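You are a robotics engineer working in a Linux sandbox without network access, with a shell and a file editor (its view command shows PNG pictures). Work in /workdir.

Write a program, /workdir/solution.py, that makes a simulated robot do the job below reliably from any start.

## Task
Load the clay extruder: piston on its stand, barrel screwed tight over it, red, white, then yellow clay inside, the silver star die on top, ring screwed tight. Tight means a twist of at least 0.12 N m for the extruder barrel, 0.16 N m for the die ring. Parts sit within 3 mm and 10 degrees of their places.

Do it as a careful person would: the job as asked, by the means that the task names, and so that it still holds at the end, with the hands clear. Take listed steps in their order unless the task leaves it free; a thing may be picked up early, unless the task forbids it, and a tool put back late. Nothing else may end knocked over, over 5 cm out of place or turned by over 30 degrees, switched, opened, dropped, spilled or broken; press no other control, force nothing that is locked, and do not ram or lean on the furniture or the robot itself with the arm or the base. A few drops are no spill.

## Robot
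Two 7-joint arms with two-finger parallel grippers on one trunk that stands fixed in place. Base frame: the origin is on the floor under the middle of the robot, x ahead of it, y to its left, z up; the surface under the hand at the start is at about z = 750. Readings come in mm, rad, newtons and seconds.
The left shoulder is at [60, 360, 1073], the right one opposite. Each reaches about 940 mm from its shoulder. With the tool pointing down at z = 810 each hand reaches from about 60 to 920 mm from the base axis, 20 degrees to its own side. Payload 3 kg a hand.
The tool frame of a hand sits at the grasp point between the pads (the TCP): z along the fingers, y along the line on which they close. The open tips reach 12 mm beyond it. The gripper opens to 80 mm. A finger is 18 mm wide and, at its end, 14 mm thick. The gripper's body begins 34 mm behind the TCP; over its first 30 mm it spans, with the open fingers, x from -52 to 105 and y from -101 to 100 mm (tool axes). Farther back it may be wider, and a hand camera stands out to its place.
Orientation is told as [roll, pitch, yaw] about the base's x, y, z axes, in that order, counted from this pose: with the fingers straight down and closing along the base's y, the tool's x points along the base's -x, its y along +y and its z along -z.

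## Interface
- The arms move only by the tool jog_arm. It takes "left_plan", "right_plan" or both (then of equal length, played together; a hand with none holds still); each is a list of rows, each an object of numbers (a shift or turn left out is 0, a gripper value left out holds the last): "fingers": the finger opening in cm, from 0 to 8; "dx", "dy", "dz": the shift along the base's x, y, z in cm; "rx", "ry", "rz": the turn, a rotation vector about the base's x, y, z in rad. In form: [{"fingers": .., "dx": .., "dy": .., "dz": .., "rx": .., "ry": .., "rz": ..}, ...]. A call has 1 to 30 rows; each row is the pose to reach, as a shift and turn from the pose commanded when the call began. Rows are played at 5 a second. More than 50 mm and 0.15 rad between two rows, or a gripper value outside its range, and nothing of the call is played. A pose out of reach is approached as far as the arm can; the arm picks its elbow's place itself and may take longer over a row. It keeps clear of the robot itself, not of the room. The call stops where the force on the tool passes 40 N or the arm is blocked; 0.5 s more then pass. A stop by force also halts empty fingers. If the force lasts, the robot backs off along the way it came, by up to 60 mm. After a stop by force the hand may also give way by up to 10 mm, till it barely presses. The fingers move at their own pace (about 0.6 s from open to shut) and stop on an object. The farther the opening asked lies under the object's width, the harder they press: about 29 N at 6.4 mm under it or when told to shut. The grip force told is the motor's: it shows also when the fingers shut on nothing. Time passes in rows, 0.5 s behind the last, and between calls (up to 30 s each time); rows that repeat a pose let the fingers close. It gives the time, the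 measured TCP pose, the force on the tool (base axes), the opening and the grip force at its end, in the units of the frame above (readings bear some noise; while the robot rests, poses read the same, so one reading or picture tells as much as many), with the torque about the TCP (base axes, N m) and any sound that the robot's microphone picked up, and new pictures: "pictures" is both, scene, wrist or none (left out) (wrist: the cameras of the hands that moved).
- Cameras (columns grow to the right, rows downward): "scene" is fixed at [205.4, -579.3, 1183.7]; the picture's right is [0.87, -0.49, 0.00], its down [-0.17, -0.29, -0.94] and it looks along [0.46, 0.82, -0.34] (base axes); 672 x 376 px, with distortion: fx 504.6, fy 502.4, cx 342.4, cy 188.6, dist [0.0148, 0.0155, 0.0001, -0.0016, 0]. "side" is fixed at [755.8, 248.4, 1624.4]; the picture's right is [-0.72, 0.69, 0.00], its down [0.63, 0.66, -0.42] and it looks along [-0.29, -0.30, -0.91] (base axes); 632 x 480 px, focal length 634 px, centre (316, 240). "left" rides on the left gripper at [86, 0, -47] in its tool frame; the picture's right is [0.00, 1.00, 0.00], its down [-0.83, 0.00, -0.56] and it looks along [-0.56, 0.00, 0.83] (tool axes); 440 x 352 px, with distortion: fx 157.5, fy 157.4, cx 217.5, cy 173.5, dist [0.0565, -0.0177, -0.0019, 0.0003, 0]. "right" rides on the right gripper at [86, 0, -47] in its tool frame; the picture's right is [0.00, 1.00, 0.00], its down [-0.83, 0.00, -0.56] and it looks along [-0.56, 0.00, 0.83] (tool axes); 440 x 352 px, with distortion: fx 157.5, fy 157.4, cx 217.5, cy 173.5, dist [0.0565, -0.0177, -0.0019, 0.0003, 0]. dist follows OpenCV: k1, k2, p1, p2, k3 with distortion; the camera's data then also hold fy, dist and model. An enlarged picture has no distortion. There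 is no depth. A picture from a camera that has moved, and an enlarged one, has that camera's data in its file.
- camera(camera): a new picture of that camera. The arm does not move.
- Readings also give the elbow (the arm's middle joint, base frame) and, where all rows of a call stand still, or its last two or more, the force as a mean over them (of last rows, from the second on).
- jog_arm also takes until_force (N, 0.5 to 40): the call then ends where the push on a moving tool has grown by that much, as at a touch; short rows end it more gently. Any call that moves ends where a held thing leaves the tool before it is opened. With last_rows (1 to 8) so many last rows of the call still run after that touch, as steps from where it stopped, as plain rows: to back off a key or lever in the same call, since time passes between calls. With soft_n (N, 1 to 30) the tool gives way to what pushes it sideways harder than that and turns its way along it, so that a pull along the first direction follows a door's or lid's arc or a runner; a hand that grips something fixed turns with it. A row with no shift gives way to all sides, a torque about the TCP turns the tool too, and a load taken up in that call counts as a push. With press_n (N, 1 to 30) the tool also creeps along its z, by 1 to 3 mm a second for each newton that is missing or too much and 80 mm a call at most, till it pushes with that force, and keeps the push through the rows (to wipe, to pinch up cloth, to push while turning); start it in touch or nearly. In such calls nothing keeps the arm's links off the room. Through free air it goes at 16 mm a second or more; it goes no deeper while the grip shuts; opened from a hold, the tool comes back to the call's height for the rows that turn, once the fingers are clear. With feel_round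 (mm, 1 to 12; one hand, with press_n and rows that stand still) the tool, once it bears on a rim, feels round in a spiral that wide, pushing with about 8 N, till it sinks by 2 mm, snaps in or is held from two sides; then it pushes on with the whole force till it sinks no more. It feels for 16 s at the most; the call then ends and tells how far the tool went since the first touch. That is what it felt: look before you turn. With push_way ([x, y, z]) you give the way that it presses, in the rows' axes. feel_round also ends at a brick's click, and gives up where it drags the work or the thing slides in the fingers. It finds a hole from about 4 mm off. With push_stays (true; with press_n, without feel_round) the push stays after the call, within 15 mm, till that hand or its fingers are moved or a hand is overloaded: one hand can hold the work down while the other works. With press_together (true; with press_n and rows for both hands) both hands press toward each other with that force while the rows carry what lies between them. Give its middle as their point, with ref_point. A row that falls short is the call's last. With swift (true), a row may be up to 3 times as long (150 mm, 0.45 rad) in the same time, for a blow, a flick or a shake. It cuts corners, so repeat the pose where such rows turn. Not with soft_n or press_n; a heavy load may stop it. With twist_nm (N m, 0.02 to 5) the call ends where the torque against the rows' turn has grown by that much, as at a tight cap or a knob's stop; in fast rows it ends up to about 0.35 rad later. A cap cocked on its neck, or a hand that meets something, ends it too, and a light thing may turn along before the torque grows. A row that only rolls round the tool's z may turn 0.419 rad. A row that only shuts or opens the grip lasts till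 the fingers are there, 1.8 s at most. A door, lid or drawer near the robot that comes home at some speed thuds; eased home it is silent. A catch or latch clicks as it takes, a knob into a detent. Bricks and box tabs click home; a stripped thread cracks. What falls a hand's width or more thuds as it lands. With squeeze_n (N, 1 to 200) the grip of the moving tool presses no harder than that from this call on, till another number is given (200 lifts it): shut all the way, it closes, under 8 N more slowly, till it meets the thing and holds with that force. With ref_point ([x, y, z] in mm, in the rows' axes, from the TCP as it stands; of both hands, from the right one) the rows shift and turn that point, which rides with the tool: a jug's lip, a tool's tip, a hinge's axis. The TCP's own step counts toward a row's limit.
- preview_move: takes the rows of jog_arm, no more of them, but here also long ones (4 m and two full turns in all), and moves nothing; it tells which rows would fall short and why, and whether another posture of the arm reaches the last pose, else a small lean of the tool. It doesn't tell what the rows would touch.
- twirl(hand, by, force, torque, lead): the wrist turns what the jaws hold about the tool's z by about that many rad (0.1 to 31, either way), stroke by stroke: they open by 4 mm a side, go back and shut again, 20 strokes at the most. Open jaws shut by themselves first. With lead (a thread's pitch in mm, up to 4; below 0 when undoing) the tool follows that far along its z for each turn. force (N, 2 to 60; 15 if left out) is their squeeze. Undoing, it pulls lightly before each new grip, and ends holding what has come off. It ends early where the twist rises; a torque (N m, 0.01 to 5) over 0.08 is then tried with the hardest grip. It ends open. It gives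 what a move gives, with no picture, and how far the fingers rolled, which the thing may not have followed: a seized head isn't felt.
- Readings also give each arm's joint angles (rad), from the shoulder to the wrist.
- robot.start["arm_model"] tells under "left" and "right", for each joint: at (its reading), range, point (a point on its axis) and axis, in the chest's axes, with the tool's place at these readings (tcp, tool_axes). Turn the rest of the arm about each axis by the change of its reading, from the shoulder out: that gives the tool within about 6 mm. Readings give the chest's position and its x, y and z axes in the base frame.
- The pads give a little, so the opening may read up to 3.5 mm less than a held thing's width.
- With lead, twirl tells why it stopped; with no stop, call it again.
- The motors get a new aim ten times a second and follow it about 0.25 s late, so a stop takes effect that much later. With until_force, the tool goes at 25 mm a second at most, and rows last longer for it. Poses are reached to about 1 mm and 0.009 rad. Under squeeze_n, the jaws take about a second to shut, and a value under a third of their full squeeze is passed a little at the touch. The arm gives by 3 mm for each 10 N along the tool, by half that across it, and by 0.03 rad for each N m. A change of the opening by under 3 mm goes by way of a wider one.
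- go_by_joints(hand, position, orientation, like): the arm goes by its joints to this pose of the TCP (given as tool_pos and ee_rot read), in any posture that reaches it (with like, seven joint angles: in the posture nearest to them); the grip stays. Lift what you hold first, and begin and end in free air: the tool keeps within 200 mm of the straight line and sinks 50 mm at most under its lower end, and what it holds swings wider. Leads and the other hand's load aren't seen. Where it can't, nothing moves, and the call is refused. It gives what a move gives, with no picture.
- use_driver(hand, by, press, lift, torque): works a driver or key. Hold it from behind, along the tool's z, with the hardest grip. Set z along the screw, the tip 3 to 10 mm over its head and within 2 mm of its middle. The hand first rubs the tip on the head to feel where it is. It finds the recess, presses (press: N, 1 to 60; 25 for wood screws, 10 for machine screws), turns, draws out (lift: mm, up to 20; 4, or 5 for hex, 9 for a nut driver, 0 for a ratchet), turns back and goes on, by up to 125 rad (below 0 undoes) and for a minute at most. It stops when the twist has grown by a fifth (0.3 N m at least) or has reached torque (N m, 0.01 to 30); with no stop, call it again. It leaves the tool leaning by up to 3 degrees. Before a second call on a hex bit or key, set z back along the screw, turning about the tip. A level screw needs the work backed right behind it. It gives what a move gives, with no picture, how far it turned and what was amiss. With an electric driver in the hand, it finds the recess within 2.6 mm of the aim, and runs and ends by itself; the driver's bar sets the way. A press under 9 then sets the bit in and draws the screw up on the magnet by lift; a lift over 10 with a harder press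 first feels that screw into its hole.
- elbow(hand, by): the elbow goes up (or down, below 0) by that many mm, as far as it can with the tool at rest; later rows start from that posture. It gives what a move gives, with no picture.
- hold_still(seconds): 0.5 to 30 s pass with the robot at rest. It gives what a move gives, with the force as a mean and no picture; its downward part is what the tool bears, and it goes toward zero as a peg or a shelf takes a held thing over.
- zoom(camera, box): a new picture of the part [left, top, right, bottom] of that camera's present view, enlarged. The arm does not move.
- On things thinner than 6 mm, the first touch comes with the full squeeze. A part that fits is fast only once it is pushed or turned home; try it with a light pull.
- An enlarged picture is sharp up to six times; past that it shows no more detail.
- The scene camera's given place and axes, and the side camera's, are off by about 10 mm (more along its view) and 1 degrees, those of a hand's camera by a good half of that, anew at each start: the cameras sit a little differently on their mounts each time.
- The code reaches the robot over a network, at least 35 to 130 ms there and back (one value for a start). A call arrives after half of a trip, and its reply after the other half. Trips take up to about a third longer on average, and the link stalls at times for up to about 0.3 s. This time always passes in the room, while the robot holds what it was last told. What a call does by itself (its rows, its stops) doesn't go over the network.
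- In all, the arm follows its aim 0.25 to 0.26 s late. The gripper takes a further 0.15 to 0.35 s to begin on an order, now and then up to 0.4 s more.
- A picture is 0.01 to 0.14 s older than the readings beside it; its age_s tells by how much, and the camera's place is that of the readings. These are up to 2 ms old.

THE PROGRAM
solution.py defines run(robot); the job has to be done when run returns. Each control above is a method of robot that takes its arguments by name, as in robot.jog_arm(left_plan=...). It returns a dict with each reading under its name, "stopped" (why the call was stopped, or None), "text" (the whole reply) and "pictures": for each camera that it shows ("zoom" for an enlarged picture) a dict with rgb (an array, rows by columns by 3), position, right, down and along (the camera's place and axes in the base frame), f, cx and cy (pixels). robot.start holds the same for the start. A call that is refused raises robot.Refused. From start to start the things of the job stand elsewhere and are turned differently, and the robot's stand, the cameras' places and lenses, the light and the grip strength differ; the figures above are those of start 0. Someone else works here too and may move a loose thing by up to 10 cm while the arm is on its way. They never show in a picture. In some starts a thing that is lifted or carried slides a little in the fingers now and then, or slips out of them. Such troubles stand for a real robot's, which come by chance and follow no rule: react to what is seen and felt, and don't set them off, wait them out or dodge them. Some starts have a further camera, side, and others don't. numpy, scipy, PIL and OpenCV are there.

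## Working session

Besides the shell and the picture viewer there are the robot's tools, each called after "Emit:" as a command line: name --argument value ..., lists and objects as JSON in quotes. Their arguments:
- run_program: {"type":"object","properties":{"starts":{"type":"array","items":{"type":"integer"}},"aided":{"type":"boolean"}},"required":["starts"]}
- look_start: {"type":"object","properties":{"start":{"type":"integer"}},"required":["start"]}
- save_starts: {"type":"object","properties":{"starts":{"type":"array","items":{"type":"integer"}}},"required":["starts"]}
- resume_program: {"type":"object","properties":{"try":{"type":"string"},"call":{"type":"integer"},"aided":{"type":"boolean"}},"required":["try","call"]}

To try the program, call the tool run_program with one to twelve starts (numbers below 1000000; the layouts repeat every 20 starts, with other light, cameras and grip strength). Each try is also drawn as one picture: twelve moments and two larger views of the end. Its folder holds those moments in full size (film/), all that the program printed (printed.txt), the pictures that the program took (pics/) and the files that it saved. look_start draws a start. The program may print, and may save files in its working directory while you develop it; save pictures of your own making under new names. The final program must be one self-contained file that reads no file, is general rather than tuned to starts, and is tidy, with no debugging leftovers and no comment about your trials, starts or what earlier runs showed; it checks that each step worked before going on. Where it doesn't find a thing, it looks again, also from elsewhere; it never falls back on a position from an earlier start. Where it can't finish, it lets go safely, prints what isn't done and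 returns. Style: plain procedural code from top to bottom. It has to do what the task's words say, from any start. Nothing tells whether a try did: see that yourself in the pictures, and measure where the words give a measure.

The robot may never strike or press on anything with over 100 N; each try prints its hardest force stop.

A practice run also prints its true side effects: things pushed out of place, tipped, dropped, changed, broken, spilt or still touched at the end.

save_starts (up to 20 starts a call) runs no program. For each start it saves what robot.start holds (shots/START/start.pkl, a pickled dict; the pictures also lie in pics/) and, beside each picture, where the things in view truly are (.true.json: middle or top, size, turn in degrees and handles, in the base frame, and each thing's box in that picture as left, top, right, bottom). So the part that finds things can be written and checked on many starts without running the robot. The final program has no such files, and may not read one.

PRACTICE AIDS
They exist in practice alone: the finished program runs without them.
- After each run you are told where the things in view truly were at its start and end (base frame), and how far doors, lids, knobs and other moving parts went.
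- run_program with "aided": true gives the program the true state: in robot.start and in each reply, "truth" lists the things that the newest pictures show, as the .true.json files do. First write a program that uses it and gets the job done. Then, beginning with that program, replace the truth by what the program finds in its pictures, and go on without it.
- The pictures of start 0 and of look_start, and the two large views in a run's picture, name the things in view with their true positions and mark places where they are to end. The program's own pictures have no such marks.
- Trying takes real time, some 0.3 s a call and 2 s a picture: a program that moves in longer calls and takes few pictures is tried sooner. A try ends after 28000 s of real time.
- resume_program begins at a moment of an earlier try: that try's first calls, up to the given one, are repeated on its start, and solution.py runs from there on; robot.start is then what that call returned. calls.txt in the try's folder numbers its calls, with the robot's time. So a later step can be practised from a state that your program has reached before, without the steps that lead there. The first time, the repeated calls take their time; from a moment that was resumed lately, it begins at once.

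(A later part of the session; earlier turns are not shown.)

```bash
cd /workdir; cat dev/src/c_fit.py dev/src/d_find.py
```

```text
# ---------------------------------------------------------------- pictures and outlines

def make_view(hand, picture, tcp, tool):
    """A hand camera's picture with its colour gradients and the pose it was taken from."""
    smooth = cv2.GaussianBlur(np.log(picture['rgb'].astype(np.float32) + 20), (0, 0), 1.0)
    return dict(hand=hand, tcp=tcp, tool=tool, smooth=smooth, f=picture['f'],
                centre=np.array([picture['cx'], picture['cy']]),
                slopes=[cv2.Sobel(smooth, cv2.CV_32F, *order) / 8 for order in ((1, 0), (0, 1))])


def camera_of(view):
    at, axes = mounts[view['hand']]
    return view['tcp'] + view['tool'] @ at, view['tool'] @ axes


def project(view, points):
    eye, axes = camera_of(view)
    rays = (points - eye) @ axes
    return view['centre'] + view['f'] * rays[..., :2] / np.maximum(rays[..., 2:], 1)


def in_picture(view, pixels):
    height, width = view['smooth'].shape[:2]
    return np.all((pixels > 2) & (pixels < [width - 3, height - 3]), axis=-1)


def sample(image, pixels):
    """The image's values at a two-dimensional array of pixel positions."""
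    return cv2.remap(image, pixels.astype(np.float32), None, cv2.INTER_LINEAR)


def circle(radius, height, count):
    angles = np.linspace(0, 2 * np.pi, count, endpoint=False)
    return np.column_stack([radius * np.cos(angles), radius * np.sin(angles), np.full(count, height)])


def unhidden(points, eye, bodies):
    """Which points the eye sees past the bodies, each given as (shape, pose)."""
    seen = np.ones(len(points), bool)
    for shape, (foot, axes) in bodies:
        start, ray = (points - foot) @ axes, (eye - points) @ axes + 1e-9
        nearest = -np.sum(start[:, :2] * ray[:, :2], 1) / np.sum(ray[:, :2] ** 2, 1)
        for radius, low, high in shape['walls']:
            ends = (np.array([[low + 0.15], [high - 0.15]]) - start[:, 2]) / ray[:, 2]
            first, last = np.maximum(ends.min(0), 0), np.minimum(ends.max(0), 1)
            passing = start[:, :2] + np.clip(nearest, first, last)[:, None] * ray[:, :2]
            seen &= (last <= first) | (np.hypot(*passing.T) > radius - 0.4)
    return seen


def outline(view, shape, pose, others=()):
    """The visible edge points of a shape, their pixels and the edge normals in the picture."""
    foot, axes = pose
    eye = camera_of(view)[0]
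    points = [circle(radius, height, int(5 * radius)) for radius, height in shape['rims']]
    tangents = [np.cross(UP, rim) / np.hypot(*rim[0, :2]) for rim in points]
    x, y, _ = (eye - foot) @ axes
    for radius, low, high in shape['walls']:
        if np.hypot(x, y) > 1.3 * radius and high - low > 4:
            heights = np.linspace(low + 1, high - 1, int(0.7 * (high - low)))
            for angle in np.arctan2(y, x) + np.array([1, -1]) * np.arccos(radius / np.hypot(x, y)):
                points.append(radius * np.array([np.cos(angle), np.sin(angle), 0]) + np.outer(heights, UP))
                tangents.append(np.tile(UP, (len(heights), 1)))
    points, tangents = foot + np.vstack(points) @ axes.T, np.vstack(tangents) @ axes.T
    pixels = project(view, points)
    along = project(view, points + 0.1 * tangents) - pixels
    normals = along[:, ::-1] * [1, -1] / (np.linalg.norm(along, axis=1)[:, None] + 1e-9)
    seen = in_picture(view, pixels) & unhidden(points, eye, [(shape, pose), *others])
    return points[seen], pixels[seen], normals[seen]


def slopes_at(view, pixels, normals):
    """Gradient strength across and along the outline, at several pixels for each of its points."""
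    right, down = (sample(slope, pixels) for slope in view['slopes'])
    a, b = normals[:, None, :1], normals[:, None, 1:]
    return np.linalg.norm(right * a + down * b, axis=-1), np.linalg.norm(down * a - right * b, axis=-1)


def best_shift(view, pixels, normals, reach):
    """The shift, by up to reach pixels, that lays the outline best on the picture's edges."""
    steps = np.linspace(-reach, reach, 2 * int(min(reach / 1.3, 30)) + 3)
    shifts = np.stack(np.meshgrid(steps, steps), -1).reshape(-1, 2)
    across, along = slopes_at(view, pixels[::2, None] + shifts, normals[::2])
    support = (across ** 2 - along ** 2) / (across ** 2 + along ** 2 + 0.05 ** 2)
    return shifts[support.mean(0).argmax()]


def nearest_edges(view, pixels, normals, reach):
    """For each outline point, how many pixels off the nearest strong edge lies, and its weight."""
    steps = np.arange(-2 * reach - 1, 2 * reach + 1.1, 0.5)
    across, along = slopes_at(view, pixels[:, None] + steps[:, None] * normals[:, None], normals)
    before, middle, after = across[:, :-4], across[:, 2:-2], across[:, 4:]
    peaks = (middle >= across[:, 1:-3]) & (middle > across[:, 3:-1]) & (middle > 1.5 * along[:, 2:-2])
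    merit = peaks * middle * np.exp(-0.5 * (steps[2:-2] / reach) ** 2)
    best = np.arange(len(pixels)), merit.argmax(1)
    bend = np.minimum(before[best] - 2 * middle[best] + after[best], -1e-6)
    misses = steps[2:-2][best[1]] + np.clip(0.5 * (before[best] - after[best]) / bend, -0.5, 0.5)
    return misses, np.tanh(merit[best] / 0.04)


def fit(views, shape, pose, spread, search, others=(), calibrate=False):
    """Move a shape until its outline lies on the edges in the views.

    spread tells how far the pose may be off (sideways, in height, in tilt), search how far to
    look for it. With calibrate, the camera's mount is adjusted too. Returns the pose and the
    share of the outline that is borne out by edges.
    """
    foot, axes = np.array(pose[0], float), pose[1]
    free = [3, 3, 3, 0.03, 0.03, 0.03] if calibrate else [1e-6] * 6
    stiffness = np.maximum([spread[0], spread[0], spread[1], spread[2], spread[2], *free], 1e-6) ** -2.0
    moved = np.zeros(11)
    for turn, reach in enumerate((3, 3, 3, 2, 1.5, 1.5)):
        pivot = foot + axes[:, 2] * min(shape['grip'], shape['height'])
        rows, misses, weights = [], [], []
        for view in views:
            points, pixels, normals = outline(view, shape, (foot, axes), others)
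            if len(points) < 20:
                continue
            eye, camera = camera_of(view)
            rays = (points - eye) @ camera
            shift = np.zeros(2)
            if turn < 1 + calibrate:
                shift = best_shift(view, pixels, normals, search * view['f'] / rays[:, 2].mean())
            miss, weight = nearest_edges(view, pixels + shift, normals, reach)
            pull = np.column_stack([normals, -np.sum(normals * rays[:, :2], 1) / rays[:, 2]])
            pull *= view['f'] / rays[:, 2:]
            push = pull @ camera.T
            rows.append(np.hstack([push, np.cross(points - pivot, push) @ axes[:, :2], -pull, np.cross(pull, rays)]))
            misses.append(miss + normals @ shift)
            weights.append(weight)
        if not rows:
            return pose, 0.0
        rows, misses, weights = np.vstack(rows), np.concatenate(misses), np.concatenate(weights)
        step = np.zeros(11)
        for scale in (100 if turn < 1 + calibrate else 3, 2, 1, 0.7):
            trust = weights / (1 + ((misses - rows @ step) / scale) ** 2) / 4
            step = np.linalg.solve(rows.T * trust @ rows + np.diag(stiffness),
                                   rows.T * trust @ misses - stiffness * moved)
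        moved += step
        tilt = Rot.from_rotvec(axes[:, :2] @ step[3:5]).as_matrix()
        foot, axes = pivot + step[:3] + tilt @ (foot - pivot), tilt @ axes
        if calibrate:
            at, camera = mounts[views[0]['hand']]
            mounts[views[0]['hand']] = at + camera @ step[5:8], camera @ Rot.from_rotvec(step[8:]).as_matrix()
    return (foot, axes), float(np.mean(weights * (np.abs(misses - rows @ step) < 1.5)))


# ---------------------------------------------------------------- finding things

def look(hand, point=None, size=None):
    """An enlarged picture, about size mm high, round the point; without one, the whole view."""
    lens, (tcp, tool), (at, axes) = state['lenses'][hand], measured(hand), mounts[hand]
    limits = np.array(lens['rgb'].shape[1::-1])
    middle, half = limits / 2, limits / 2
    if point is not None:
        ray = (point - tcp - tool @ at) @ tool @ axes
        middle = np.array([lens['cx'], lens['cy']]) + lens['f'] * ray[:2] / ray[2]
        share = size * lens['f'] * np.linalg.norm(ray) / ray[2] ** 2 / limits[1]
        half = limits / 2 * np.clip(share, 1 / 6, 1)
        middle = np.clip(middle, half, limits - half)
    box = [int(value) for value in (*(middle - half), *(middle + half))]
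    return make_view(hand, call('zoom', camera=hand, box=box)['pictures']['zoom'], tcp, tool)


def ramp(values, low, high):
    return np.clip((values - low) / (high - low), 0, 1)


def colour_map(view, colour):
    """How well each pixel has the colour, from 0 to 1. The board's wood sets the brightness."""
    if 'colours' not in view:
        red, green, blue = cv2.split(view['smooth'])
        warm, yellow = red - green, green - blue
        wood = (np.abs(warm - 0.16) < 0.09) & (np.abs(yellow - 0.27) < 0.09)
        light = green - np.median(green[wood] if wood.mean() > 0.03 else green)
        plain = ramp(np.maximum(np.abs(warm), np.abs(yellow)), 0.2, 0.13)
        view['colours'] = dict(
            teal=ramp(warm, -0.1, -0.4) * ramp(yellow, -0.35, -0.15),
            red=ramp(warm, 0.35, 0.6) * ramp(yellow, -0.25, -0.12),
            yellow=ramp(yellow, 0.45, 0.7), dark=ramp(light, -0.15, -0.55),
            white=plain * ramp(light, 0.05, 0.25), grey=plain * ramp(light, -0.55, -0.35),
            black=plain * ramp(light, -0.3, -0.45))
    return view['colours'][colour]


def colour_match(view, shape, pose, others=()):
    """How well the picture has the shape's colours where the pose puts them."""
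    matches = []
    for radius, height, colour in shape['paint']:
        points = pose[0] + circle(radius, height, 24) @ pose[1].T
        pixels = project(view, points)
        facing = unhidden(points, camera_of(view)[0], [(shape, pose)])
        seen = facing & in_picture(view, pixels) & unhidden(points, camera_of(view)[0], others)
        if facing.any():
            values = sample(colour_map(view, colour), pixels[None])[0] * seen
            matches.append(np.percentile(values[facing], 60))
    return float(np.mean(matches))


def recognise(view, shape, pose, search, others=()):
    """Fit an upright thing near a pose. Returns where it is and how sure that is, from 0 to 1."""
    pose, share = fit([view], shape, pose, (search, 0, 0), search, others)
    return pose, share * colour_match(view, shape, pose, others)


def table_grid(centre, height, reach):
    """Points 2 mm apart on a level plane."""
    xs, ys = (np.arange(-span, span + 1, 2.0) for span in reach)
    return np.stack(np.meshgrid(centre[0] + xs, centre[1] + ys, [height]), -1)[:, :, 0]


def seen_on(view, image, grid, blur):
    """The image as it lies on the grid's plane, blurred by so many mm."""
    return cv2.GaussianBlur(sample(image, project(view, grid)), (0, 0), blur / 2)


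def peaks(response, grid, count, least):
    tops = (response == cv2.dilate(response, np.ones((11, 11)))) & (response > least)
    return grid[tops][np.argsort(-response[tops])[:count]]


def likely_spots(view, shape):
    """Places on the board where the picture shows a compact thing in the shape's colour."""
    grid = table_grid(world['stand'], board_height(), (230, 340))
    colour = colour_map(view, shape['paint'][0][2])
    edges = np.tanh(np.linalg.norm(np.dstack(view['slopes']), axis=-1) / 0.1)
    fill = sum(seen_on(view, colour, grid + UP * shape['height'] * part, 6) for part in (0.4, 0.7, 1)) / 3
    return peaks(fill * seen_on(view, edges, grid + UP * shape['height'], 9), grid, 5, 0.03)


def board_height():
    return world['stand'][2] - COLLAR_HEIGHT


def assembly():
    """The stand with the parts fitted so far, as one shape with its foot at the collar's top."""
    whole = dict(STAND)
    for part in (PARTS[name] for name in world['fitted']):
        seat = part['seat']
        whole['rims'] = whole['rims'] + [(radius, seat + z) for radius, z in part['rims']]
        whole['walls'] = whole['walls'] + [(radius, seat + low, seat + high) for radius, low, high in part['walls']]
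        whole['height'] = max(whole['height'], seat + part['height'])
    return whole


def stand_body():
    return assembly(), (world['stand'], UPRIGHT)


def identify(views, names):
    """Tell which of the named things stands where. Returns the poses of those that are found."""
    sightings = []
    for view in views:
        for row, name in enumerate(names):
            for spot in likely_spots(view, THINGS[name]):
                pose, score = recognise(view, THINGS[name], (spot, UPRIGHT), 9, [stand_body()])
                if score > 0.2:
                    sightings.append((score, row, id(view), pose))
    places, scores, poses = [], {}, {}
    for score, row, source, pose in sorted(sightings, key=lambda sighting: -sighting[0]):
        near = [index for index, place in enumerate(places) if np.linalg.norm(place - pose[0]) < 14]
        if not near:
            places.append(pose[0])
        key = row, near[0] if near else len(places) - 1
        scores.setdefault(key, {}).setdefault(source, score)
        poses.setdefault(key, pose)
    table = np.zeros((len(names), len(places)))
    for key, by_view in scores.items():
        table[key] = sum(score ** 2 for score in by_view.values())
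    return {names[row]: poses[row, column] for row, column in zip(*linear_sum_assignment(-table))
            if table[row, column] > 0.4 ** 2}


def plate_turn(views):
    """The bearing of the stand's column from its axis, by the outline of the black foot plate."""
    def frame(margin):
        corners = np.array([[-40, -55], [50, -55], [50, 55], [-40, 55]])
        corners = corners + margin * np.sign(corners)
        edge = np.vstack([np.linspace(corners[side - 1], corners[side], 20) for side in range(4)])
        return np.column_stack([edge, np.full(len(edge), 8 - COLLAR_HEIGHT)])
    turns = np.radians(np.arange(-180, 180, 2))
    rotations = Rot.from_euler('z', turns).as_matrix().transpose(0, 2, 1)
    merit = sum(sign * sample(colour_map(view, 'black'), project(view, world['stand'] + frame(margin) @ rotations))
                for view in views for margin, sign in ((-4, 1), (4, -1)))
    return turns[merit.mean(1).argmax()]


def pose_for_view(hand, point, offset, turn, pitch=0.0):
    """Go where the point lies at the offset in the tool frame, turned from the arm's bearing."""
    pose = dict(yaw=from_shoulder(hand, point)[1] + turn * SIDES[hand], lean=np.array([0, pitch, 0]))
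    return point - attitude(pose).apply(TOOL_DOWN @ offset), pose['yaw'], pose['lean']


def find_stand():
    """Find the teal collar over the black plate, from where the hands are and then from elsewhere."""
    for spot in (None, (600, 150), (450, 300), (700, 350)):
        for hand, side in SIDES.items():
            if spot:
                make_room(hand)
                travel(hand, np.array([spot[0], spot[1] * side, TABLE_HEIGHT + 300]), 0.0)
            view = look(hand)
            grid = table_grid((650, 0), world['stand'][2], (400, 600))
            response = seen_on(view, colour_map(view, 'teal'), grid - UP * 8, 10)
            response *= seen_on(view, colour_map(view, 'black'), grid - UP * (COLLAR_HEIGHT - 10), 25) ** 2
            for place in peaks(response, grid, 2, 0.03):
                if confirm_stand('left' if place[1] > 0 else 'right', place):
                    return
    raise Setback('the stand is not to be seen')


def confirm_stand(hand, place):
    make_room(hand)
    top = place + UP * assembly()['height']
    travel(hand, *pose_for_view(hand, top, (60, 0, 100), -1.75))
    view = look(hand, top - UP * 15, 130)
    pose, share = fit([view], assembly(), (place, UPRIGHT), (30, 2, 0), 35)
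    if share < 0.45 or colour_match(view, STAND, pose) < 0.4:
        return False
    world['stand'] = at_height(pose[0], place[2])
    return True


def calibrate(hand, height_spread):
    """Find how the camera sits on the hand, and the collar's place, from views all round the collar."""
    make_room(hand)
    for _ in range(3):
        views = []
        for offset, turn, pitch in (((86, 0, 75), -1.75, 0), ((0, 0, 45), -1.75, 0), ((0, 70, 60), 0, 0),
                                    ((0, -60, 70), 0, -0.4), ((0, 0, 45), 1.3, 0)):
            pos, yaw, lean = pose_for_view(hand, world['stand'], offset, turn, pitch)
            (move(hand, dict(pos=pos, yaw=yaw, lean=lean)) if views else travel(hand, pos, yaw, lean))
            views.append(look(hand, world['stand'], 75))
        mounts[hand] = CAMERA_AT, CAMERA_AXES
        pose, share = fit(views, STAND, (world['stand'], UPRIGHT), (10, height_spread, 0), 14, calibrate=True)
        if share > 0.55 and all(fit([view], STAND, pose, (0, 0, 0), 0)[1] > 0.4 for view in views):
            world['stand'] = pose[0]
            return
        mounts[hand] = CAMERA_AT, CAMERA_AXES
        find_stand()
    raise Setback('the views of the stand do not agree')


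def survey_views(hand, shift=(0, 0)):
    """Two pictures of the board from the hand's side of the stand."""
    side, middle = SIDES[hand], at_height(world['stand'], board_height())
    make_room(hand)
    travel(hand, middle + [shift[0] - 50, (shift[1] + 125) * side, 235], 0.0)
    return [look(hand, middle + [-25, across * side, 0], 280) for across in (150, -30)]


def survey(wanted):
    """Map the loose things, looking again from elsewhere while the wanted one is missing."""
    names = [name for name in THINGS if name not in world['fitted']]
    views = []
    for shift in ((0, 0), (-70, 90), (50, -70)):
        for hand in sorted(SIDES, key=lambda hand: abs(aims[hand]['pos'][1])):
            views += survey_views(hand, shift)
        world['loose'] = identify(views, names)
        world['turn'] = plate_turn(views)
        if wanted in world['loose']:
            return
    raise Setback(f'the {wanted} is not to be seen')
```

```bash
cd /workdir; cat dev/src/e_work.py dev/debug.py
```

```text
# ---------------------------------------------------------------- picking up

def block(xs, ys, zs):
    """Points about 8 mm apart that fill a box."""
    steps = [np.linspace(low, high, int((high - low) / 8) + 2) for low, high in (xs, ys, zs)]
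    return np.stack(np.meshgrid(*steps), -1).reshape(-1, 3)


def skin(shape, pose):
    """Points on a shape's walls."""
    rings = [circle(radius, height, 16) for radius, low, high in shape['walls']
             for height in np.linspace(low, high, int((high - low) / 10) + 2)]
    return pose[0] + np.vstack(rings) @ pose[1].T


def obstacles(name):
    """Points on the stand (plate, column, crank, extruder) and on all loose things but the named one."""
    frame = [block((-40, 50), (-55, 55), (8, 11)), block((-12, 50), (-12, 12), (11, COLLAR_HEIGHT)),
             block((-39, -27), (-6, 6), (11, 46))]
    frame = Rot.from_euler('z', world['turn']).apply(np.vstack(frame)) + at_height(world['stand'], board_height())
    loose = [skin(THINGS[other], pose) for other, pose in world['loose'].items() if other != name]
    return np.vstack([frame, skin(*stand_body()), *loose])


def hand_boxes(hand, opening):
    """The hand as boxes in its tool frame: x, y and z from and to, and the gap that is comfortable."""
    half, side = opening / 2, SIDES[hand]
    return np.array([
        (-9.5, 9.5, -half - 14, half + 14, -8, 12.5, 8),        # fingertips
        (-12, 12, -half - 27, half + 27, -34, -8, 8),           # fingers
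        (-26, 26, -102, 102, -135, -34, 16),                    # body
        (-56, 0, -19, 19, -110, -40, 16),                       # box at the back
        (0, 114, -19, 19, -110, -44, 16),                       # camera
        (-45, 45, -20, 20, -200, -105, 16),                     # wrist
        (-37, 37, *sorted((-40 * side, 62 * side)), -200, -105, 16),
        (-30, 30, *sorted((0, 97 * side)), -200, -118, 16)])


def clearance(hand, pose, opening, points):
    """The least gap between the hand and the points, as a share of what is comfortable."""
    boxes, tool = hand_boxes(hand, opening), attitude(pose).as_matrix() @ TOOL_DOWN
    local = ((points - pose['pos']) @ tool)[:, None]
    beyond = np.maximum(boxes[:, 0:6:2] - local, local - boxes[:, 1:6:2])
    gaps = np.linalg.norm(np.maximum(beyond, 0), axis=2) + np.minimum(beyond.max(2), 0)
    return min((gaps / boxes[:, 6]).min(), 1.0)


def plan_grasp(name):
    """The hand and its pose that take the part with the most room to spare and the least ado."""
    part, foot, choices = PARTS[name], world['loose'][name][0], []
    points = obstacles(name)
    points = points[np.linalg.norm((points - foot)[:, :2], axis=1) < 160]
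    points = np.vstack([points, foot - 100 * UP])
    for hand in SIDES:
        stretch = max(from_shoulder(hand, point)[0] for point in (foot, world['stand']))
        effort = from_shoulder(hand, foot)[0] / 1000 + max(stretch - 775, 0) / 10
        for pitch in (0, -0.2, 0.2):
            for yaw in np.arange(*yaw_range(hand, foot), 0.1):
                pose = dict(pos=foot + UP * (part['grip'] + 5 * abs(pitch)), yaw=yaw, lean=np.array([0, pitch, 0]))
                room = clearance(hand, pose, part['girth'] + 10, points)
                merit = room - effort - 0.03 * abs(yaw - working_yaw(hand)) - 2 * abs(pitch)
                choices.append((merit if room > 0.1 else -np.inf, hand, pose))
    merit, hand, pose = max(choices, key=lambda choice: choice[0])
    if merit == -np.inf:
        raise Setback(f'there is no room for the hand at the {name}')
    return hand, pose


def check_undisturbed(hand, name):
    """From above the part: it and its neighbours must still be where they were seen."""
    spot = world['loose'][name][0]
    view = look(hand, spot, 220)
    for other, pose in world['loose'].items():
        top = pose[0] + UP * THINGS[other]['height']
        around = [stand_body()] + [(THINGS[key], at) for key, at in world['loose'].items() if key != other]
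        rim = top + circle(15, 0, 8)
        in_sight = in_picture(view, project(view, rim)).all() and unhidden(rim, camera_of(view)[0], around).all()
        if in_sight and np.linalg.norm(pose[0] - spot) < 120:
            if recognise(view, THINGS[other], pose, 3, around)[1] < 0.15:
                raise Setback(f'the {other} has been moved')


def check_holding(hand, part):
    width = state['now'][hand + '_width']
    if not part['girth'] - 4 < width < part['girth'] + 1.5:
        raise Setback(f'the fingers are {width} mm apart')


def in_tool_frame(hand, pose):
    tcp, tool = measured(hand)
    return (pose[0] - tcp) @ tool, tool.T @ pose[1]


def in_base_frame(hand, pose):
    tcp, tool = measured(hand)
    return tcp + tool @ pose[0], tool @ pose[1]


def look_at(hand, part, pose):
    return look(hand, pose[0] + pose[1][:, 2] * part['height'] / 2, max(1.25 * part['height'], 2 * part['girth'], 48))


def pick(name):
    """Take the part off the board. Returns the hand that holds it."""
    part, pose = PARTS[name], world['loose'][name]
    hand, grasp = plan_grasp(name)
    offset = grasp['pos'] - pose[0]
    make_room(hand)
    travel(hand, at_height(grasp['pos'], max(safe_height(), board_height() + 150)), grasp['yaw'], grasp['lean'],
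           fingers=part['girth'] + 10)
    check_undisturbed(hand, name)
    move(hand, dict(pos=at_height(grasp['pos'], pose[0][2] + part['height'] + 28)))
    pose, score = recognise(look_at(hand, part, pose), part, pose, 6)
    if score < 0.4:
        raise Setback(f'the {name} is not where it was seen')
    world['loose'][name] = pose
    move(hand, dict(pos=at_height(pose[0] + offset, pose[0][2] + part['height'] + 20)), dict(pos=pose[0] + offset),
         step=5, until_force=6)
    move(hand, fingers=0, rest=2, squeeze_n=part['squeeze'])
    check_holding(hand, part)
    pose, share = fit([look_at(hand, part, pose)], part, pose, (3, 0, 0), 2)
    if share < 0.4:
        raise Setback(f'the {name} does not sit well between the fingers')
    world['held'], world['hold'] = name, in_tool_frame(hand, pose)
    return hand


# ---------------------------------------------------------------- putting in place

def check_hold(hand, others=()):
    """Look at the held part and note it if it has slid or tipped between the fingers."""
    part = PARTS[world['held']]
    check_holding(hand, part)
    expected = in_base_frame(hand, world['hold'])
    view = look_at(hand, part, expected)
    pose, share = fit([view], part, expected, (0.15, 0.15, 0.004), 0, others)
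    starts = [(expected, 10)]
    if share < 0.5:
        tcp, tool = measured(hand)
        for angle in (-0.6, -0.3, 0.3, 0.6):
            tip = Rot.from_rotvec(angle * tool[:, 1]).as_matrix()
            starts.append(((tcp + tip @ (expected[0] - tcp), tip @ expected[1]), 10))
    loose, loose_share = max((fit([view], part, start, (2, 5, 0.2), search, others) for start, search in starts),
                             key=lambda result: result[1])
    if loose_share > share + 0.08:
        pose, share = loose, loose_share
        world['hold'] = in_tool_frame(hand, pose)
    if share < 0.3:
        raise Setback(f"the {world['held']} cannot be made out between the fingers")
    return pose


def holding_upright(foot, yaw):
    """The hand's pose that has the held part upright with its foot at this point."""
    axis = TOOL_DOWN @ world['hold'][1][:, 2]
    swing = np.cross(axis, UP)
    pose = dict(yaw=yaw, lean=swing / np.sinc(np.arccos(min(axis[2], 1)) / np.pi))
    return dict(pose, pos=foot - attitude(pose).apply(TOOL_DOWN @ world['hold'][0]))


def locate_stand(hand):
    """Measure the stand's axis by its top, past the part that hangs over it."""
    shape, pose = stand_body()
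    held = [(PARTS[world['held']], in_base_frame(hand, world['hold']))]
    view = look(hand, pose[0] + UP * (shape['height'] - 12), 60)
    pose, share = fit([view], shape, pose, (5, 0, 0), 8, held)
    if share < 0.45:
        raise Setback('the stand is not where it was seen')
    world['stand'] = pose[0]


def centre_over_stand(hand, height, yaw):
    """Bring the held part's foot onto the stand's axis at this height over the collar."""
    for nudge in range(4):
        foot = world['stand'] + UP * (height + 1.5 * (nudge % 2))
        move(hand, holding_upright(foot, yaw), step=10)
        miss = (in_base_frame(hand, world['hold'])[0] - foot) * [1, 1, 0]
        if np.linalg.norm(miss) < 0.55:
            return
        aims[hand]['pos'] = aims[hand]['pos'] + 0.6 * miss


def insert(hand, name):
    """Lower the held part onto or into the extruder; where it catches on a rim, look and aim again."""
    part, yaw = PARTS[name], working_yaw(hand)
    top = assembly()['height']
    travel(hand, **holding_upright(world['stand'] + UP * (top + 20), yaw))
    for trial in range(6):
        check_hold(hand)
        locate_stand(hand)
        centre_over_stand(hand, top + 2, yaw)
        goal = aims[hand]['pos'] - UP * (in_base_frame(hand, world['hold'])[0][2] - world['stand'][2] - part['rest'])
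        stopped = attempt(hand, dict(pos=goal), step=1.0, until_force=4)
        check_holding(hand, part)
        height = in_base_frame(hand, world['hold'])[0][2] - world['stand'][2]
        if 'clay' not in name or stopped and (height < top - 1.2 or trial > 1):
            attempt(hand, rest=8, press_n=5)
        foot, axes = check_hold(hand, [stand_body()])
        if foot[2] - world['stand'][2] < part['rest'] + part['slack'] and axes[2, 2] > np.cos(0.15):
            world['stand'][:2] = foot[:2]
            return
        move(hand, dict(pos=aims[hand]['pos'] + UP * (world['stand'][2] + top + 20 - foot[2])), step=10)
    raise Setback(f'the {name} does not go in')


def let_go(hand, opening):
    world['held'] = None
    move(hand, fingers=opening, rest=2)


def screw(hand, name):
    """Turn the part down its thread, stroke by stroke, pushing so that the stand stays put."""
    part = PARTS[name]
    low, high = yaw_range(hand, world['stand'])
    opening = part['girth'] + 10
    centre = world['stand'] + UP * (part['seat'] + part['turning_grip'])
    for stroke in range(8):
        move(hand, dict(pos=centre, lean=np.zeros(3)), dict(yaw=high), step=10)
        move(hand, fingers=0, squeeze_n=200)
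        check_holding(hand, part)
        stopped = attempt(hand, dict(yaw=low), roll=0.3, rest=0, press_n=8, twist_nm=0.08)
        tight = False
        while stopped and aims[hand]['yaw'] > low + 0.2 and not tight:
            attempt(hand, dict(yaw=aims[hand]['yaw'] - 0.1), roll=0.034, rest=2, press_n=10)
            tight = abs(state['now'][hand + '_moment'][2]) > part['twist']
        let_go(hand, opening)
        if tight:
            return
    raise Setback(f'the {name} does not come tight')


def inspect(hand, name):
    """Look from the side and from above whether the part sits where it belongs."""
    part, shape = PARTS[name], assembly()
    top = world['stand'] + UP * max(shape['height'], part['seat'] + part['height'])
    views = []
    for offset in ((0, 0, 38), (86, 0, 38)):
        pos, yaw, lean = pose_for_view(hand, top, offset, -1.75)
        travel(hand, pos, yaw, lean, fingers=60)
        views.append(look(hand, top - UP * 10, 60))
    seat = world['stand'] + UP * part['seat']
    inside = 'clay' in name
    pose, share = fit(views[inside:], part, (seat, UPRIGHT), (2, 4, 0 if inside else 0.1), 4)
    print('INSPECT', name, pose[0] - seat, np.degrees(pose[1][:2, 2]), share, colour_match(views[1], part, pose))
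    world['fitted'].append(name)
    pose, share = fit(views, assembly(), (world['stand'], UPRIGHT), (3, 0, 0), 4)
    world['stand'] = pose[0]


def fit_part(name):
    hand = pick(name)
    insert(hand, name)
    let_go(hand, PARTS[name]['girth'] + 10)
    del world['loose'][name]
    if 'twist' in PARTS[name]:
        screw(hand, name)
    inspect(hand, name)


def make_safe():
    for hand in SIDES:
        aim_as_measured(hand)
        if state['now'][hand + '_finger_force'] > 2:
            let_go(hand, min(state['now'][hand + '_width'] + 10, 80))
    world['held'] = None


def begin(robot):
    state.update(robot=robot, now=dict(robot.start), arms=robot.start['arm_model'], lenses=robot.start['pictures'])
    state['wrist_sign'] = {hand: state['arms'][hand]['axis'][6][2] for hand in SIDES}
    world.update(stand=np.array([0, 0, TABLE_HEIGHT + BOARD_THICKNESS + COLLAR_HEIGHT]),
                 loose={}, fitted=[], held=None)
    for hand in SIDES:
        mounts[hand] = CAMERA_AT, CAMERA_AXES
        aim_as_measured(hand)


def prepare():
    find_stand()
    first, second = sorted(SIDES, key=lambda hand: abs(aims[hand]['pos'][1]))
    calibrate(first, 10)
    calibrate(second, 0)


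def load(name):
    for trial in range(4):
        try:
            if trial or name not in world['loose']:
                survey(name)
            fit_part(name)
            return
        except Setback as reason:
            print(f'Setback with the {name}: {reason}')
            make_safe()
    raise Setback(f'the {name} could not be fitted')


def run(robot):
    begin(robot)
    try:
        prepare()
        for name in PARTS:
            load(name)
        print('The extruder is loaded.')
    except (Setback, robot.Refused) as reason:
        missing = ', '.join(name for name in PARTS if name not in world['fitted'])
        print(f'Not done: {missing} ({reason}).')
    for hand in SIDES:
        park(hand)


# ======== development only ========
import pickle as _pk, time as _time, copy as _copy, sys as _sys, traceback as _tb
np.set_printoptions(precision=2,suppress=True,linewidth=200)
_LOG=open('log.txt','w'); _VIEWS=[]; _SNAP={}; _N=[0]; _T0=_time.time(); _pr=print
def _log(*a): _pr(*a,file=_LOG); _LOG.flush()
def print(*a):
    _log('PRINT',*a)
    if not str(a[0]).startswith('INSPECT'): _pr(f"[{_N[0]} {state['now'].get('time_s')}]",*a)
def _where():
    f=_sys._getframe(2); names=[]
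    while f:
        n=f.f_code.co_name
        if n not in('play','attempt','move','run','_run','<module>','_call','_look','_fit','<genexpr>','<listcomp>','load','fit_part','_wrapped') and f.f_globals is globals(): names.append(n)
        f=f.f_back
    return '<'.join(names[:3])
_call0=call
def _call(name,**kw):
    r=_call0(name,**kw); _N[0]+=1
    if name=='jog_arm':
        h='left' if 'left_plan' in kw else 'right'; n=state['now']
        opts={k:v for k,v in kw.items() if not k.endswith('_plan')}
        heard=[l for l in r['text'].split('\n') if 'heard' in l]
        _log(_N[0],n['time_s'],_where(),h[0].upper(),len(kw[h+'_plan']),kw[h+'_plan'][0].get('fingers',''),opts or '','pos',n[h+'_tool_pos'],'rot',n[h+'_ee_rot'],'F',r.get(h+'_mean force',n[h+'_force']),'M',n[h+'_moment'],'w',n[h+'_width'],n[h+'_finger_force'],'j7',n[h+'_joint angles'][6],(r['stopped'] or '')[:110],*heard)
    elif name!='zoom': _log(_N[0],name,kw,r['text'][:300].replace('\n',' | '))
    return r
call=_call
_mv0=make_view
def make_view(hand,picture,tcp,tool):
    v=_mv0(hand,picture,tcp,tool); v['n']=_N[0]
    _VIEWS.append(dict(n=_N[0],hand=hand,tcp=tcp,tool=tool,where=_where(),png=cv2.imencode('.png',picture['rgb'])[1],pic={k:x for k,x in picture.items() if k!='rgb'},world=_copy.deepcopy(world),mounts=_copy.deepcopy(mounts),width=state['now'][hand+'_width'],truth=state['now'].get('truth'),fits=[]))
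    return v
_fit0=fit
def _fit(views,shape,pose,spread,search,others=(),calibrate=False):
    p,q=_fit0(views,shape,pose,spread,search,others,calibrate); w=_where()
    if 'identify' not in w:
        _log('     fit',[v['n'] for v in views],w,'at',p[0],'d',p[0]-pose[0],'tilt',np.degrees(p[1][:2,2]),'q',round(q,2))
        if calibrate: m=mounts[views[0]['hand']]; _log('     mount',m[0],Rot.from_matrix(CAMERA_AXES.T@m[1]).as_rotvec()*1000)
        for v in views:
            for d in _VIEWS:
                if d['n']==v['n']: d['fits'].append((w,shape,p,list(others),q,_copy.deepcopy(mounts)))
    return p,q
fit=_fit
_id0=identify
def identify(*a,**k):
    r=_id0(*a,**k); _log('     identify',{n:(p[0].round(1).tolist(),round(p[1][2,2],2)) for n,p in r.items()}); return r
_load0=load
def load(name):
    _SNAP[name]=dict(n=_N[0],world=_copy.deepcopy(world),mounts=_copy.deepcopy(mounts),aims=_copy.deepcopy(aims),state={k:v for k,v in state.items() if k not in('robot','now')},now={k:v for k,v in state['now'].items() if k!='pictures'})
    _log('======',name,'call',_N[0],'wall',round(_time.time()-_T0)); return _load0(name)
_run0=run
def run(robot):
    try: _run0(robot)
    except Exception: _pr(_tb.format_exc()); _log(_tb.format_exc())
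    finally:
        _log('wall',round(_time.time()-_T0)); _pk.dump(dict(views=_VIEWS,snap=_SNAP),open('debug.pkl','wb'))
```

```bash
cd /workdir; ls runs/016_start0 runs/016_start0/film; grep -n "PRINT\|======" runs/016_start0/log.txt; grep -n " screw" runs/016_start0/log.txt | cut -c1-260
```

```text
runs/016_start0:
calls.txt
debug.pkl
film
film.png
log.txt
pics
printed.txt
solution.py

runs/016_start0/film:
00_0s.png
01_20s.png
02_48s.png
03_71s.png
04_89s.png
05_113s.png
06_148s.png
07_177s.png
08_208s.png
09_248s.png
10_314s.png
11_360s.png
29:====== piston call 25 wall 51
54:PRINT INSPECT piston [-0.41  0.31 -0.09] [ 0.35 -0.71] 0.9262719695864894 1.0
56:====== barrel call 51 wall 114
99:PRINT INSPECT barrel [ 0.77  0.71 -0.24] [-0.29 -0.95] 0.9016602020158951 0.5
101:====== red clay call 91 wall 311
127:PRINT INSPECT red clay [ 0.83 -0.25 -0.81] [-0.  0.] 0.999938698396037 0.9135499596595764
129:====== white clay call 111 wall 358
158:PRINT INSPECT white clay [ 1.2   0.26 -1.88] [-0. -0.] 0.9999998648966981 0.0
160:====== yellow clay call 133 wall 414
182:PRINT INSPECT yellow clay [ 1.05  0.86 -3.85] [-0. -0.] 0.8811109902809067 1.0
184:====== star die call 152 wall 454
207:PRINT INSPECT star die [ 0.19 -0.42  0.7 ] [ 0.61 -0.37] 0.6193537550808011 1.0
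209:====== ring call 172 wall 502
251:PRINT INSPECT ring [ 0.74 -0.3   0.52] [ 0.36 -0.34] 0.7988622084264514 1.0
253:PRINT The extruder is loaded.
77:69 106.0 screw L 13   pos [699.3, 19.1, 905.0] rot [-0.007, 0.004, 1.236] F [0.0, -1.4, 0.3] M [-0.03, -0.01, 0.01] w 39.4 0.1 j7 1.503 
78:70 107.2 screw L 1 0.0 {'squeeze_n': 200} pos [699.6, 19.1, 904.5] rot [-0.003, 0.003, 1.236] F [0.88, -0.52, 0.01] M [0.01, 0.05, 0.01] w 29.9 29.2 j7 1.503 
79:71 111.4 screw L 17  {'press_n': 8, 'twist_nm': 0.08} pos [700.3, 19.1, 903.2] rot [-0.004, 0.005, 2.499] F [1.5, 2.3, 6.7] M [-0.09, -0.03, -0.02] w 29.9 28.9 j7 -3.11 
81:73 117.3 screw L 17   pos [699.1, 20.3, 903.4] rot [0.003, 0.0, 1.234] F [-0.5, -1.1, 0.3] M [0.0, 0.02, 0.0] w 40.0 0.0 j7 1.536 
82:74 118.6 screw L 1 0.0 {'squeeze_n': 200} pos [699.6, 20.2, 903.5] rot [0.003, 0.0, 1.234] F [1.42, -0.4, 0.04] M [0.01, 0.07, -0.05] w 29.5 28.9 j7 1.534 
83:75 122.8 screw L 17  {'press_n': 8, 'twist_nm': 0.08} pos [699.1, 20.2, 902.2] rot [0.002, -0.002, 2.496] F [-2.8, 1.9, 8.6] M [0.07, 0.18, 0.02] w 29.1 28.5 j7 -3.091 
85:77 128.7 screw L 17   pos [699.7, 19.5, 903.4] rot [0.0, 0.0, 1.234] F [0.2, 0.1, 0.7] M [0.0, 0.01, -0.01] w 40.2 0.1 j7 1.567 
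86:78 130.1 screw L 1 0.0 {'squeeze_n': 200} pos [699.5, 19.5, 903.5] rot [0.0, 0.0, 1.234] F [-0.33, 0.14, 0.31] M [-0.01, -0.01, -0.04] w 30.2 29.2 j7 1.566 
87:79 134.3 screw L 17  {'press_n': 8, 'twist_nm': 0.08} pos [699.8, 19.6, 902.3] rot [0.0, 0.003, 2.496] F [0.1, 0.2, 7.7] M [0.03, 0.12, -0.05] w 30.2 29.1 j7 -3.065 
89:81 140.2 screw L 17   pos [699.3, 20.2, 904.0] rot [-0.004, 0.0, 1.232] F [0.0, 0.2, 0.7] M [-0.01, 0.02, 0.0] w 40.2 0.2 j7 1.585 
90:82 141.5 screw L 1 0.0 {'squeeze_n': 200} pos [699.7, 20.1, 904.0] rot [-0.002, 0.0, 1.232] F [0.93, -0.28, 0.32] M [0.0, 0.02, 0.01] w 29.9 29.2 j7 1.583 
91:83 144.9 screw L 17  {'press_n': 8, 'twist_nm': 0.08} pos [699.8, 19.3, 903.0] rot [0.0, -0.003, -2.292] F [-0.3, 0.2, -0.6] M [0.0, -0.04, 0.08] w 29.4 28.3 j7 -1.667 stopped in row 14 (left hand): the torque grew by the amount asked; the commanded pose is
92:84 146.5 screw L 5  {'press_n': 10} pos [699.9, 19.2, 902.9] rot [-0.002, -0.004, -2.394] F [-3.34, 2.82, 10.34] M [0.04, 0.14, 0.12] w 29.4 28.9 j7 -1.761 
93:85 148.2 screw L 5  {'press_n': 10} pos [700.2, 19.3, 902.7] rot [0.0, 0.0, -2.494] F [-3.89, 2.47, 10.17] M [-0.02, -0.06, 0.13] w 29.3 29.2 j7 -1.852 
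94:86 149.8 screw L 5  {'press_n': 10} pos [700.3, 19.5, 902.5] rot [0.0, -0.003, -2.594] F [-3.23, 2.32, 9.65] M [0.15, 0.02, 0.21] w 29.4 28.9 j7 -1.946 
228:189 302.4 screw L 13   pos [700.0, 19.3, 925.2] rot [-0.003, 0.0, 1.234] F [0.2, 0.2, 0.1] M [-0.03, 0.0, -0.01] w 45.8 0.1 j7 1.525 
229:190 304.0 screw L 1 0.0 {'squeeze_n': 200} pos [700.0, 19.3, 925.3] rot [-0.003, 0.0, 1.234] F [-0.21, 0.19, 0.22] M [-0.02, -0.01, 0.0] w 35.3 28.9 j7 1.524 
230:191 308.2 screw L 17  {'press_n': 8, 'twist_nm': 0.08} pos [700.4, 19.2, 924.0] rot [-0.004, 0.005, 2.487] F [0.4, -0.3, 6.1] M [-0.06, -0.02, 0.03] w 35.0 29.1 j7 -3.128 
232:193 314.1 screw L 17   pos [700.6, 19.6, 925.3] rot [-0.002, -0.002, 1.238] F [0.8, 1.1, 0.0] M [0.0, 0.0, -0.01] w 44.7 0.0 j7 1.571 
233:194 315.8 screw L 1 0.0 {'squeeze_n': 200} pos [700.5, 19.6, 925.4] rot [-0.004, -0.002, 1.246] F [-0.04, 0.26, 0.09] M [-0.03, 0.0, 0.03] w 34.6 28.4 j7 1.58 
234:195 320.0 screw L 17  {'press_n': 8, 'twist_nm': 0.08} pos [700.1, 19.1, 923.8] rot [0.0, -0.003, 2.496] F [-1.1, 2.9, 5.8] M [-0.09, -0.06, -0.04] w 34.6 28.9 j7 -3.087 
236:197 326.1 screw L 17   pos [700.2, 19.9, 926.0] rot [0.0, 0.0, 1.239] F [-0.2, 0.5, -0.4] M [-0.01, -0.03, 0.03] w 45.2 0.0 j7 1.597 
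237:198 327.7 screw L 1 0.0 {'squeeze_n': 200} pos [700.5, 19.9, 926.1] rot [0.002, 0.0, 1.239] F [0.36, -0.26, 0.19] M [-0.04, 0.02, 0.0] w 35.3 28.6 j7 1.595 
238:199 331.9 screw L 17  {'press_n': 8, 'twist_nm': 0.08} pos [699.9, 19.3, 924.8] rot [0.0, 0.004, 2.499] F [-2.2, 2.8, 7.8] M [0.0, 0.04, -0.06] w 35.3 29.0 j7 -3.065 
240:201 337.6 screw L 17   pos [700.6, 19.0, 925.5] rot [-0.002, -0.007, 1.239] F [0.1, 0.3, 0.0] M [0.01, -0.02, 0.01] w 45.2 0.1 j7 1.628 
241:202 339.4 screw L 1 0.0 {'squeeze_n': 200} pos [700.7, 19.1, 925.6] rot [-0.002, -0.007, 1.239] F [-0.1, 0.15, 0.09] M [-0.02, -0.04, -0.01] w 34.6 29.5 j7 1.628 
242:203 343.1 screw L 17  {'press_n': 8, 'twist_nm': 0.08} pos [700.7, 19.1, 924.2] rot [0.0, -0.009, -2.625] F [-0.1, 0.7, 1.0] M [0.01, -0.03, 0.07] w 34.7 27.9 j7 -1.97 stopped in row 15 (left hand): the torque grew by the amount asked; the commanded pose i
243:204 344.7 screw L 5  {'press_n': 10} pos [700.8, 19.0, 924.2] rot [-0.002, -0.007, -2.725] F [-3.41, 2.65, 10.51] M [0.07, 0.16, 0.06] w 34.7 28.1 j7 -2.061 
244:205 346.4 screw L 5  {'press_n': 10} pos [700.9, 19.0, 924.1] rot [0.0, -0.003, -2.824] F [-3.65, 1.95, 9.92] M [0.1, 0.14, 0.15] w 34.7 28.0 j7 -2.152 
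245:206 348.0 screw L 5  {'press_n': 10} pos [701.1, 18.9, 924.0] rot [0.0, -0.003, -2.918] F [-3.31, 2.4, 9.83] M [0.1, 0.1, 0.22] w 34.7 28.0 j7 -2.241 
246:207 349.6 screw L 5  {'press_n': 10} pos [701.2, 18.8, 923.9] rot [0.002, -0.002, -3.016] F [-2.73, 1.53, 10.0] M [-0.01, 0.04, 0.3] w 34.7 27.7 j7 -2.332 
```

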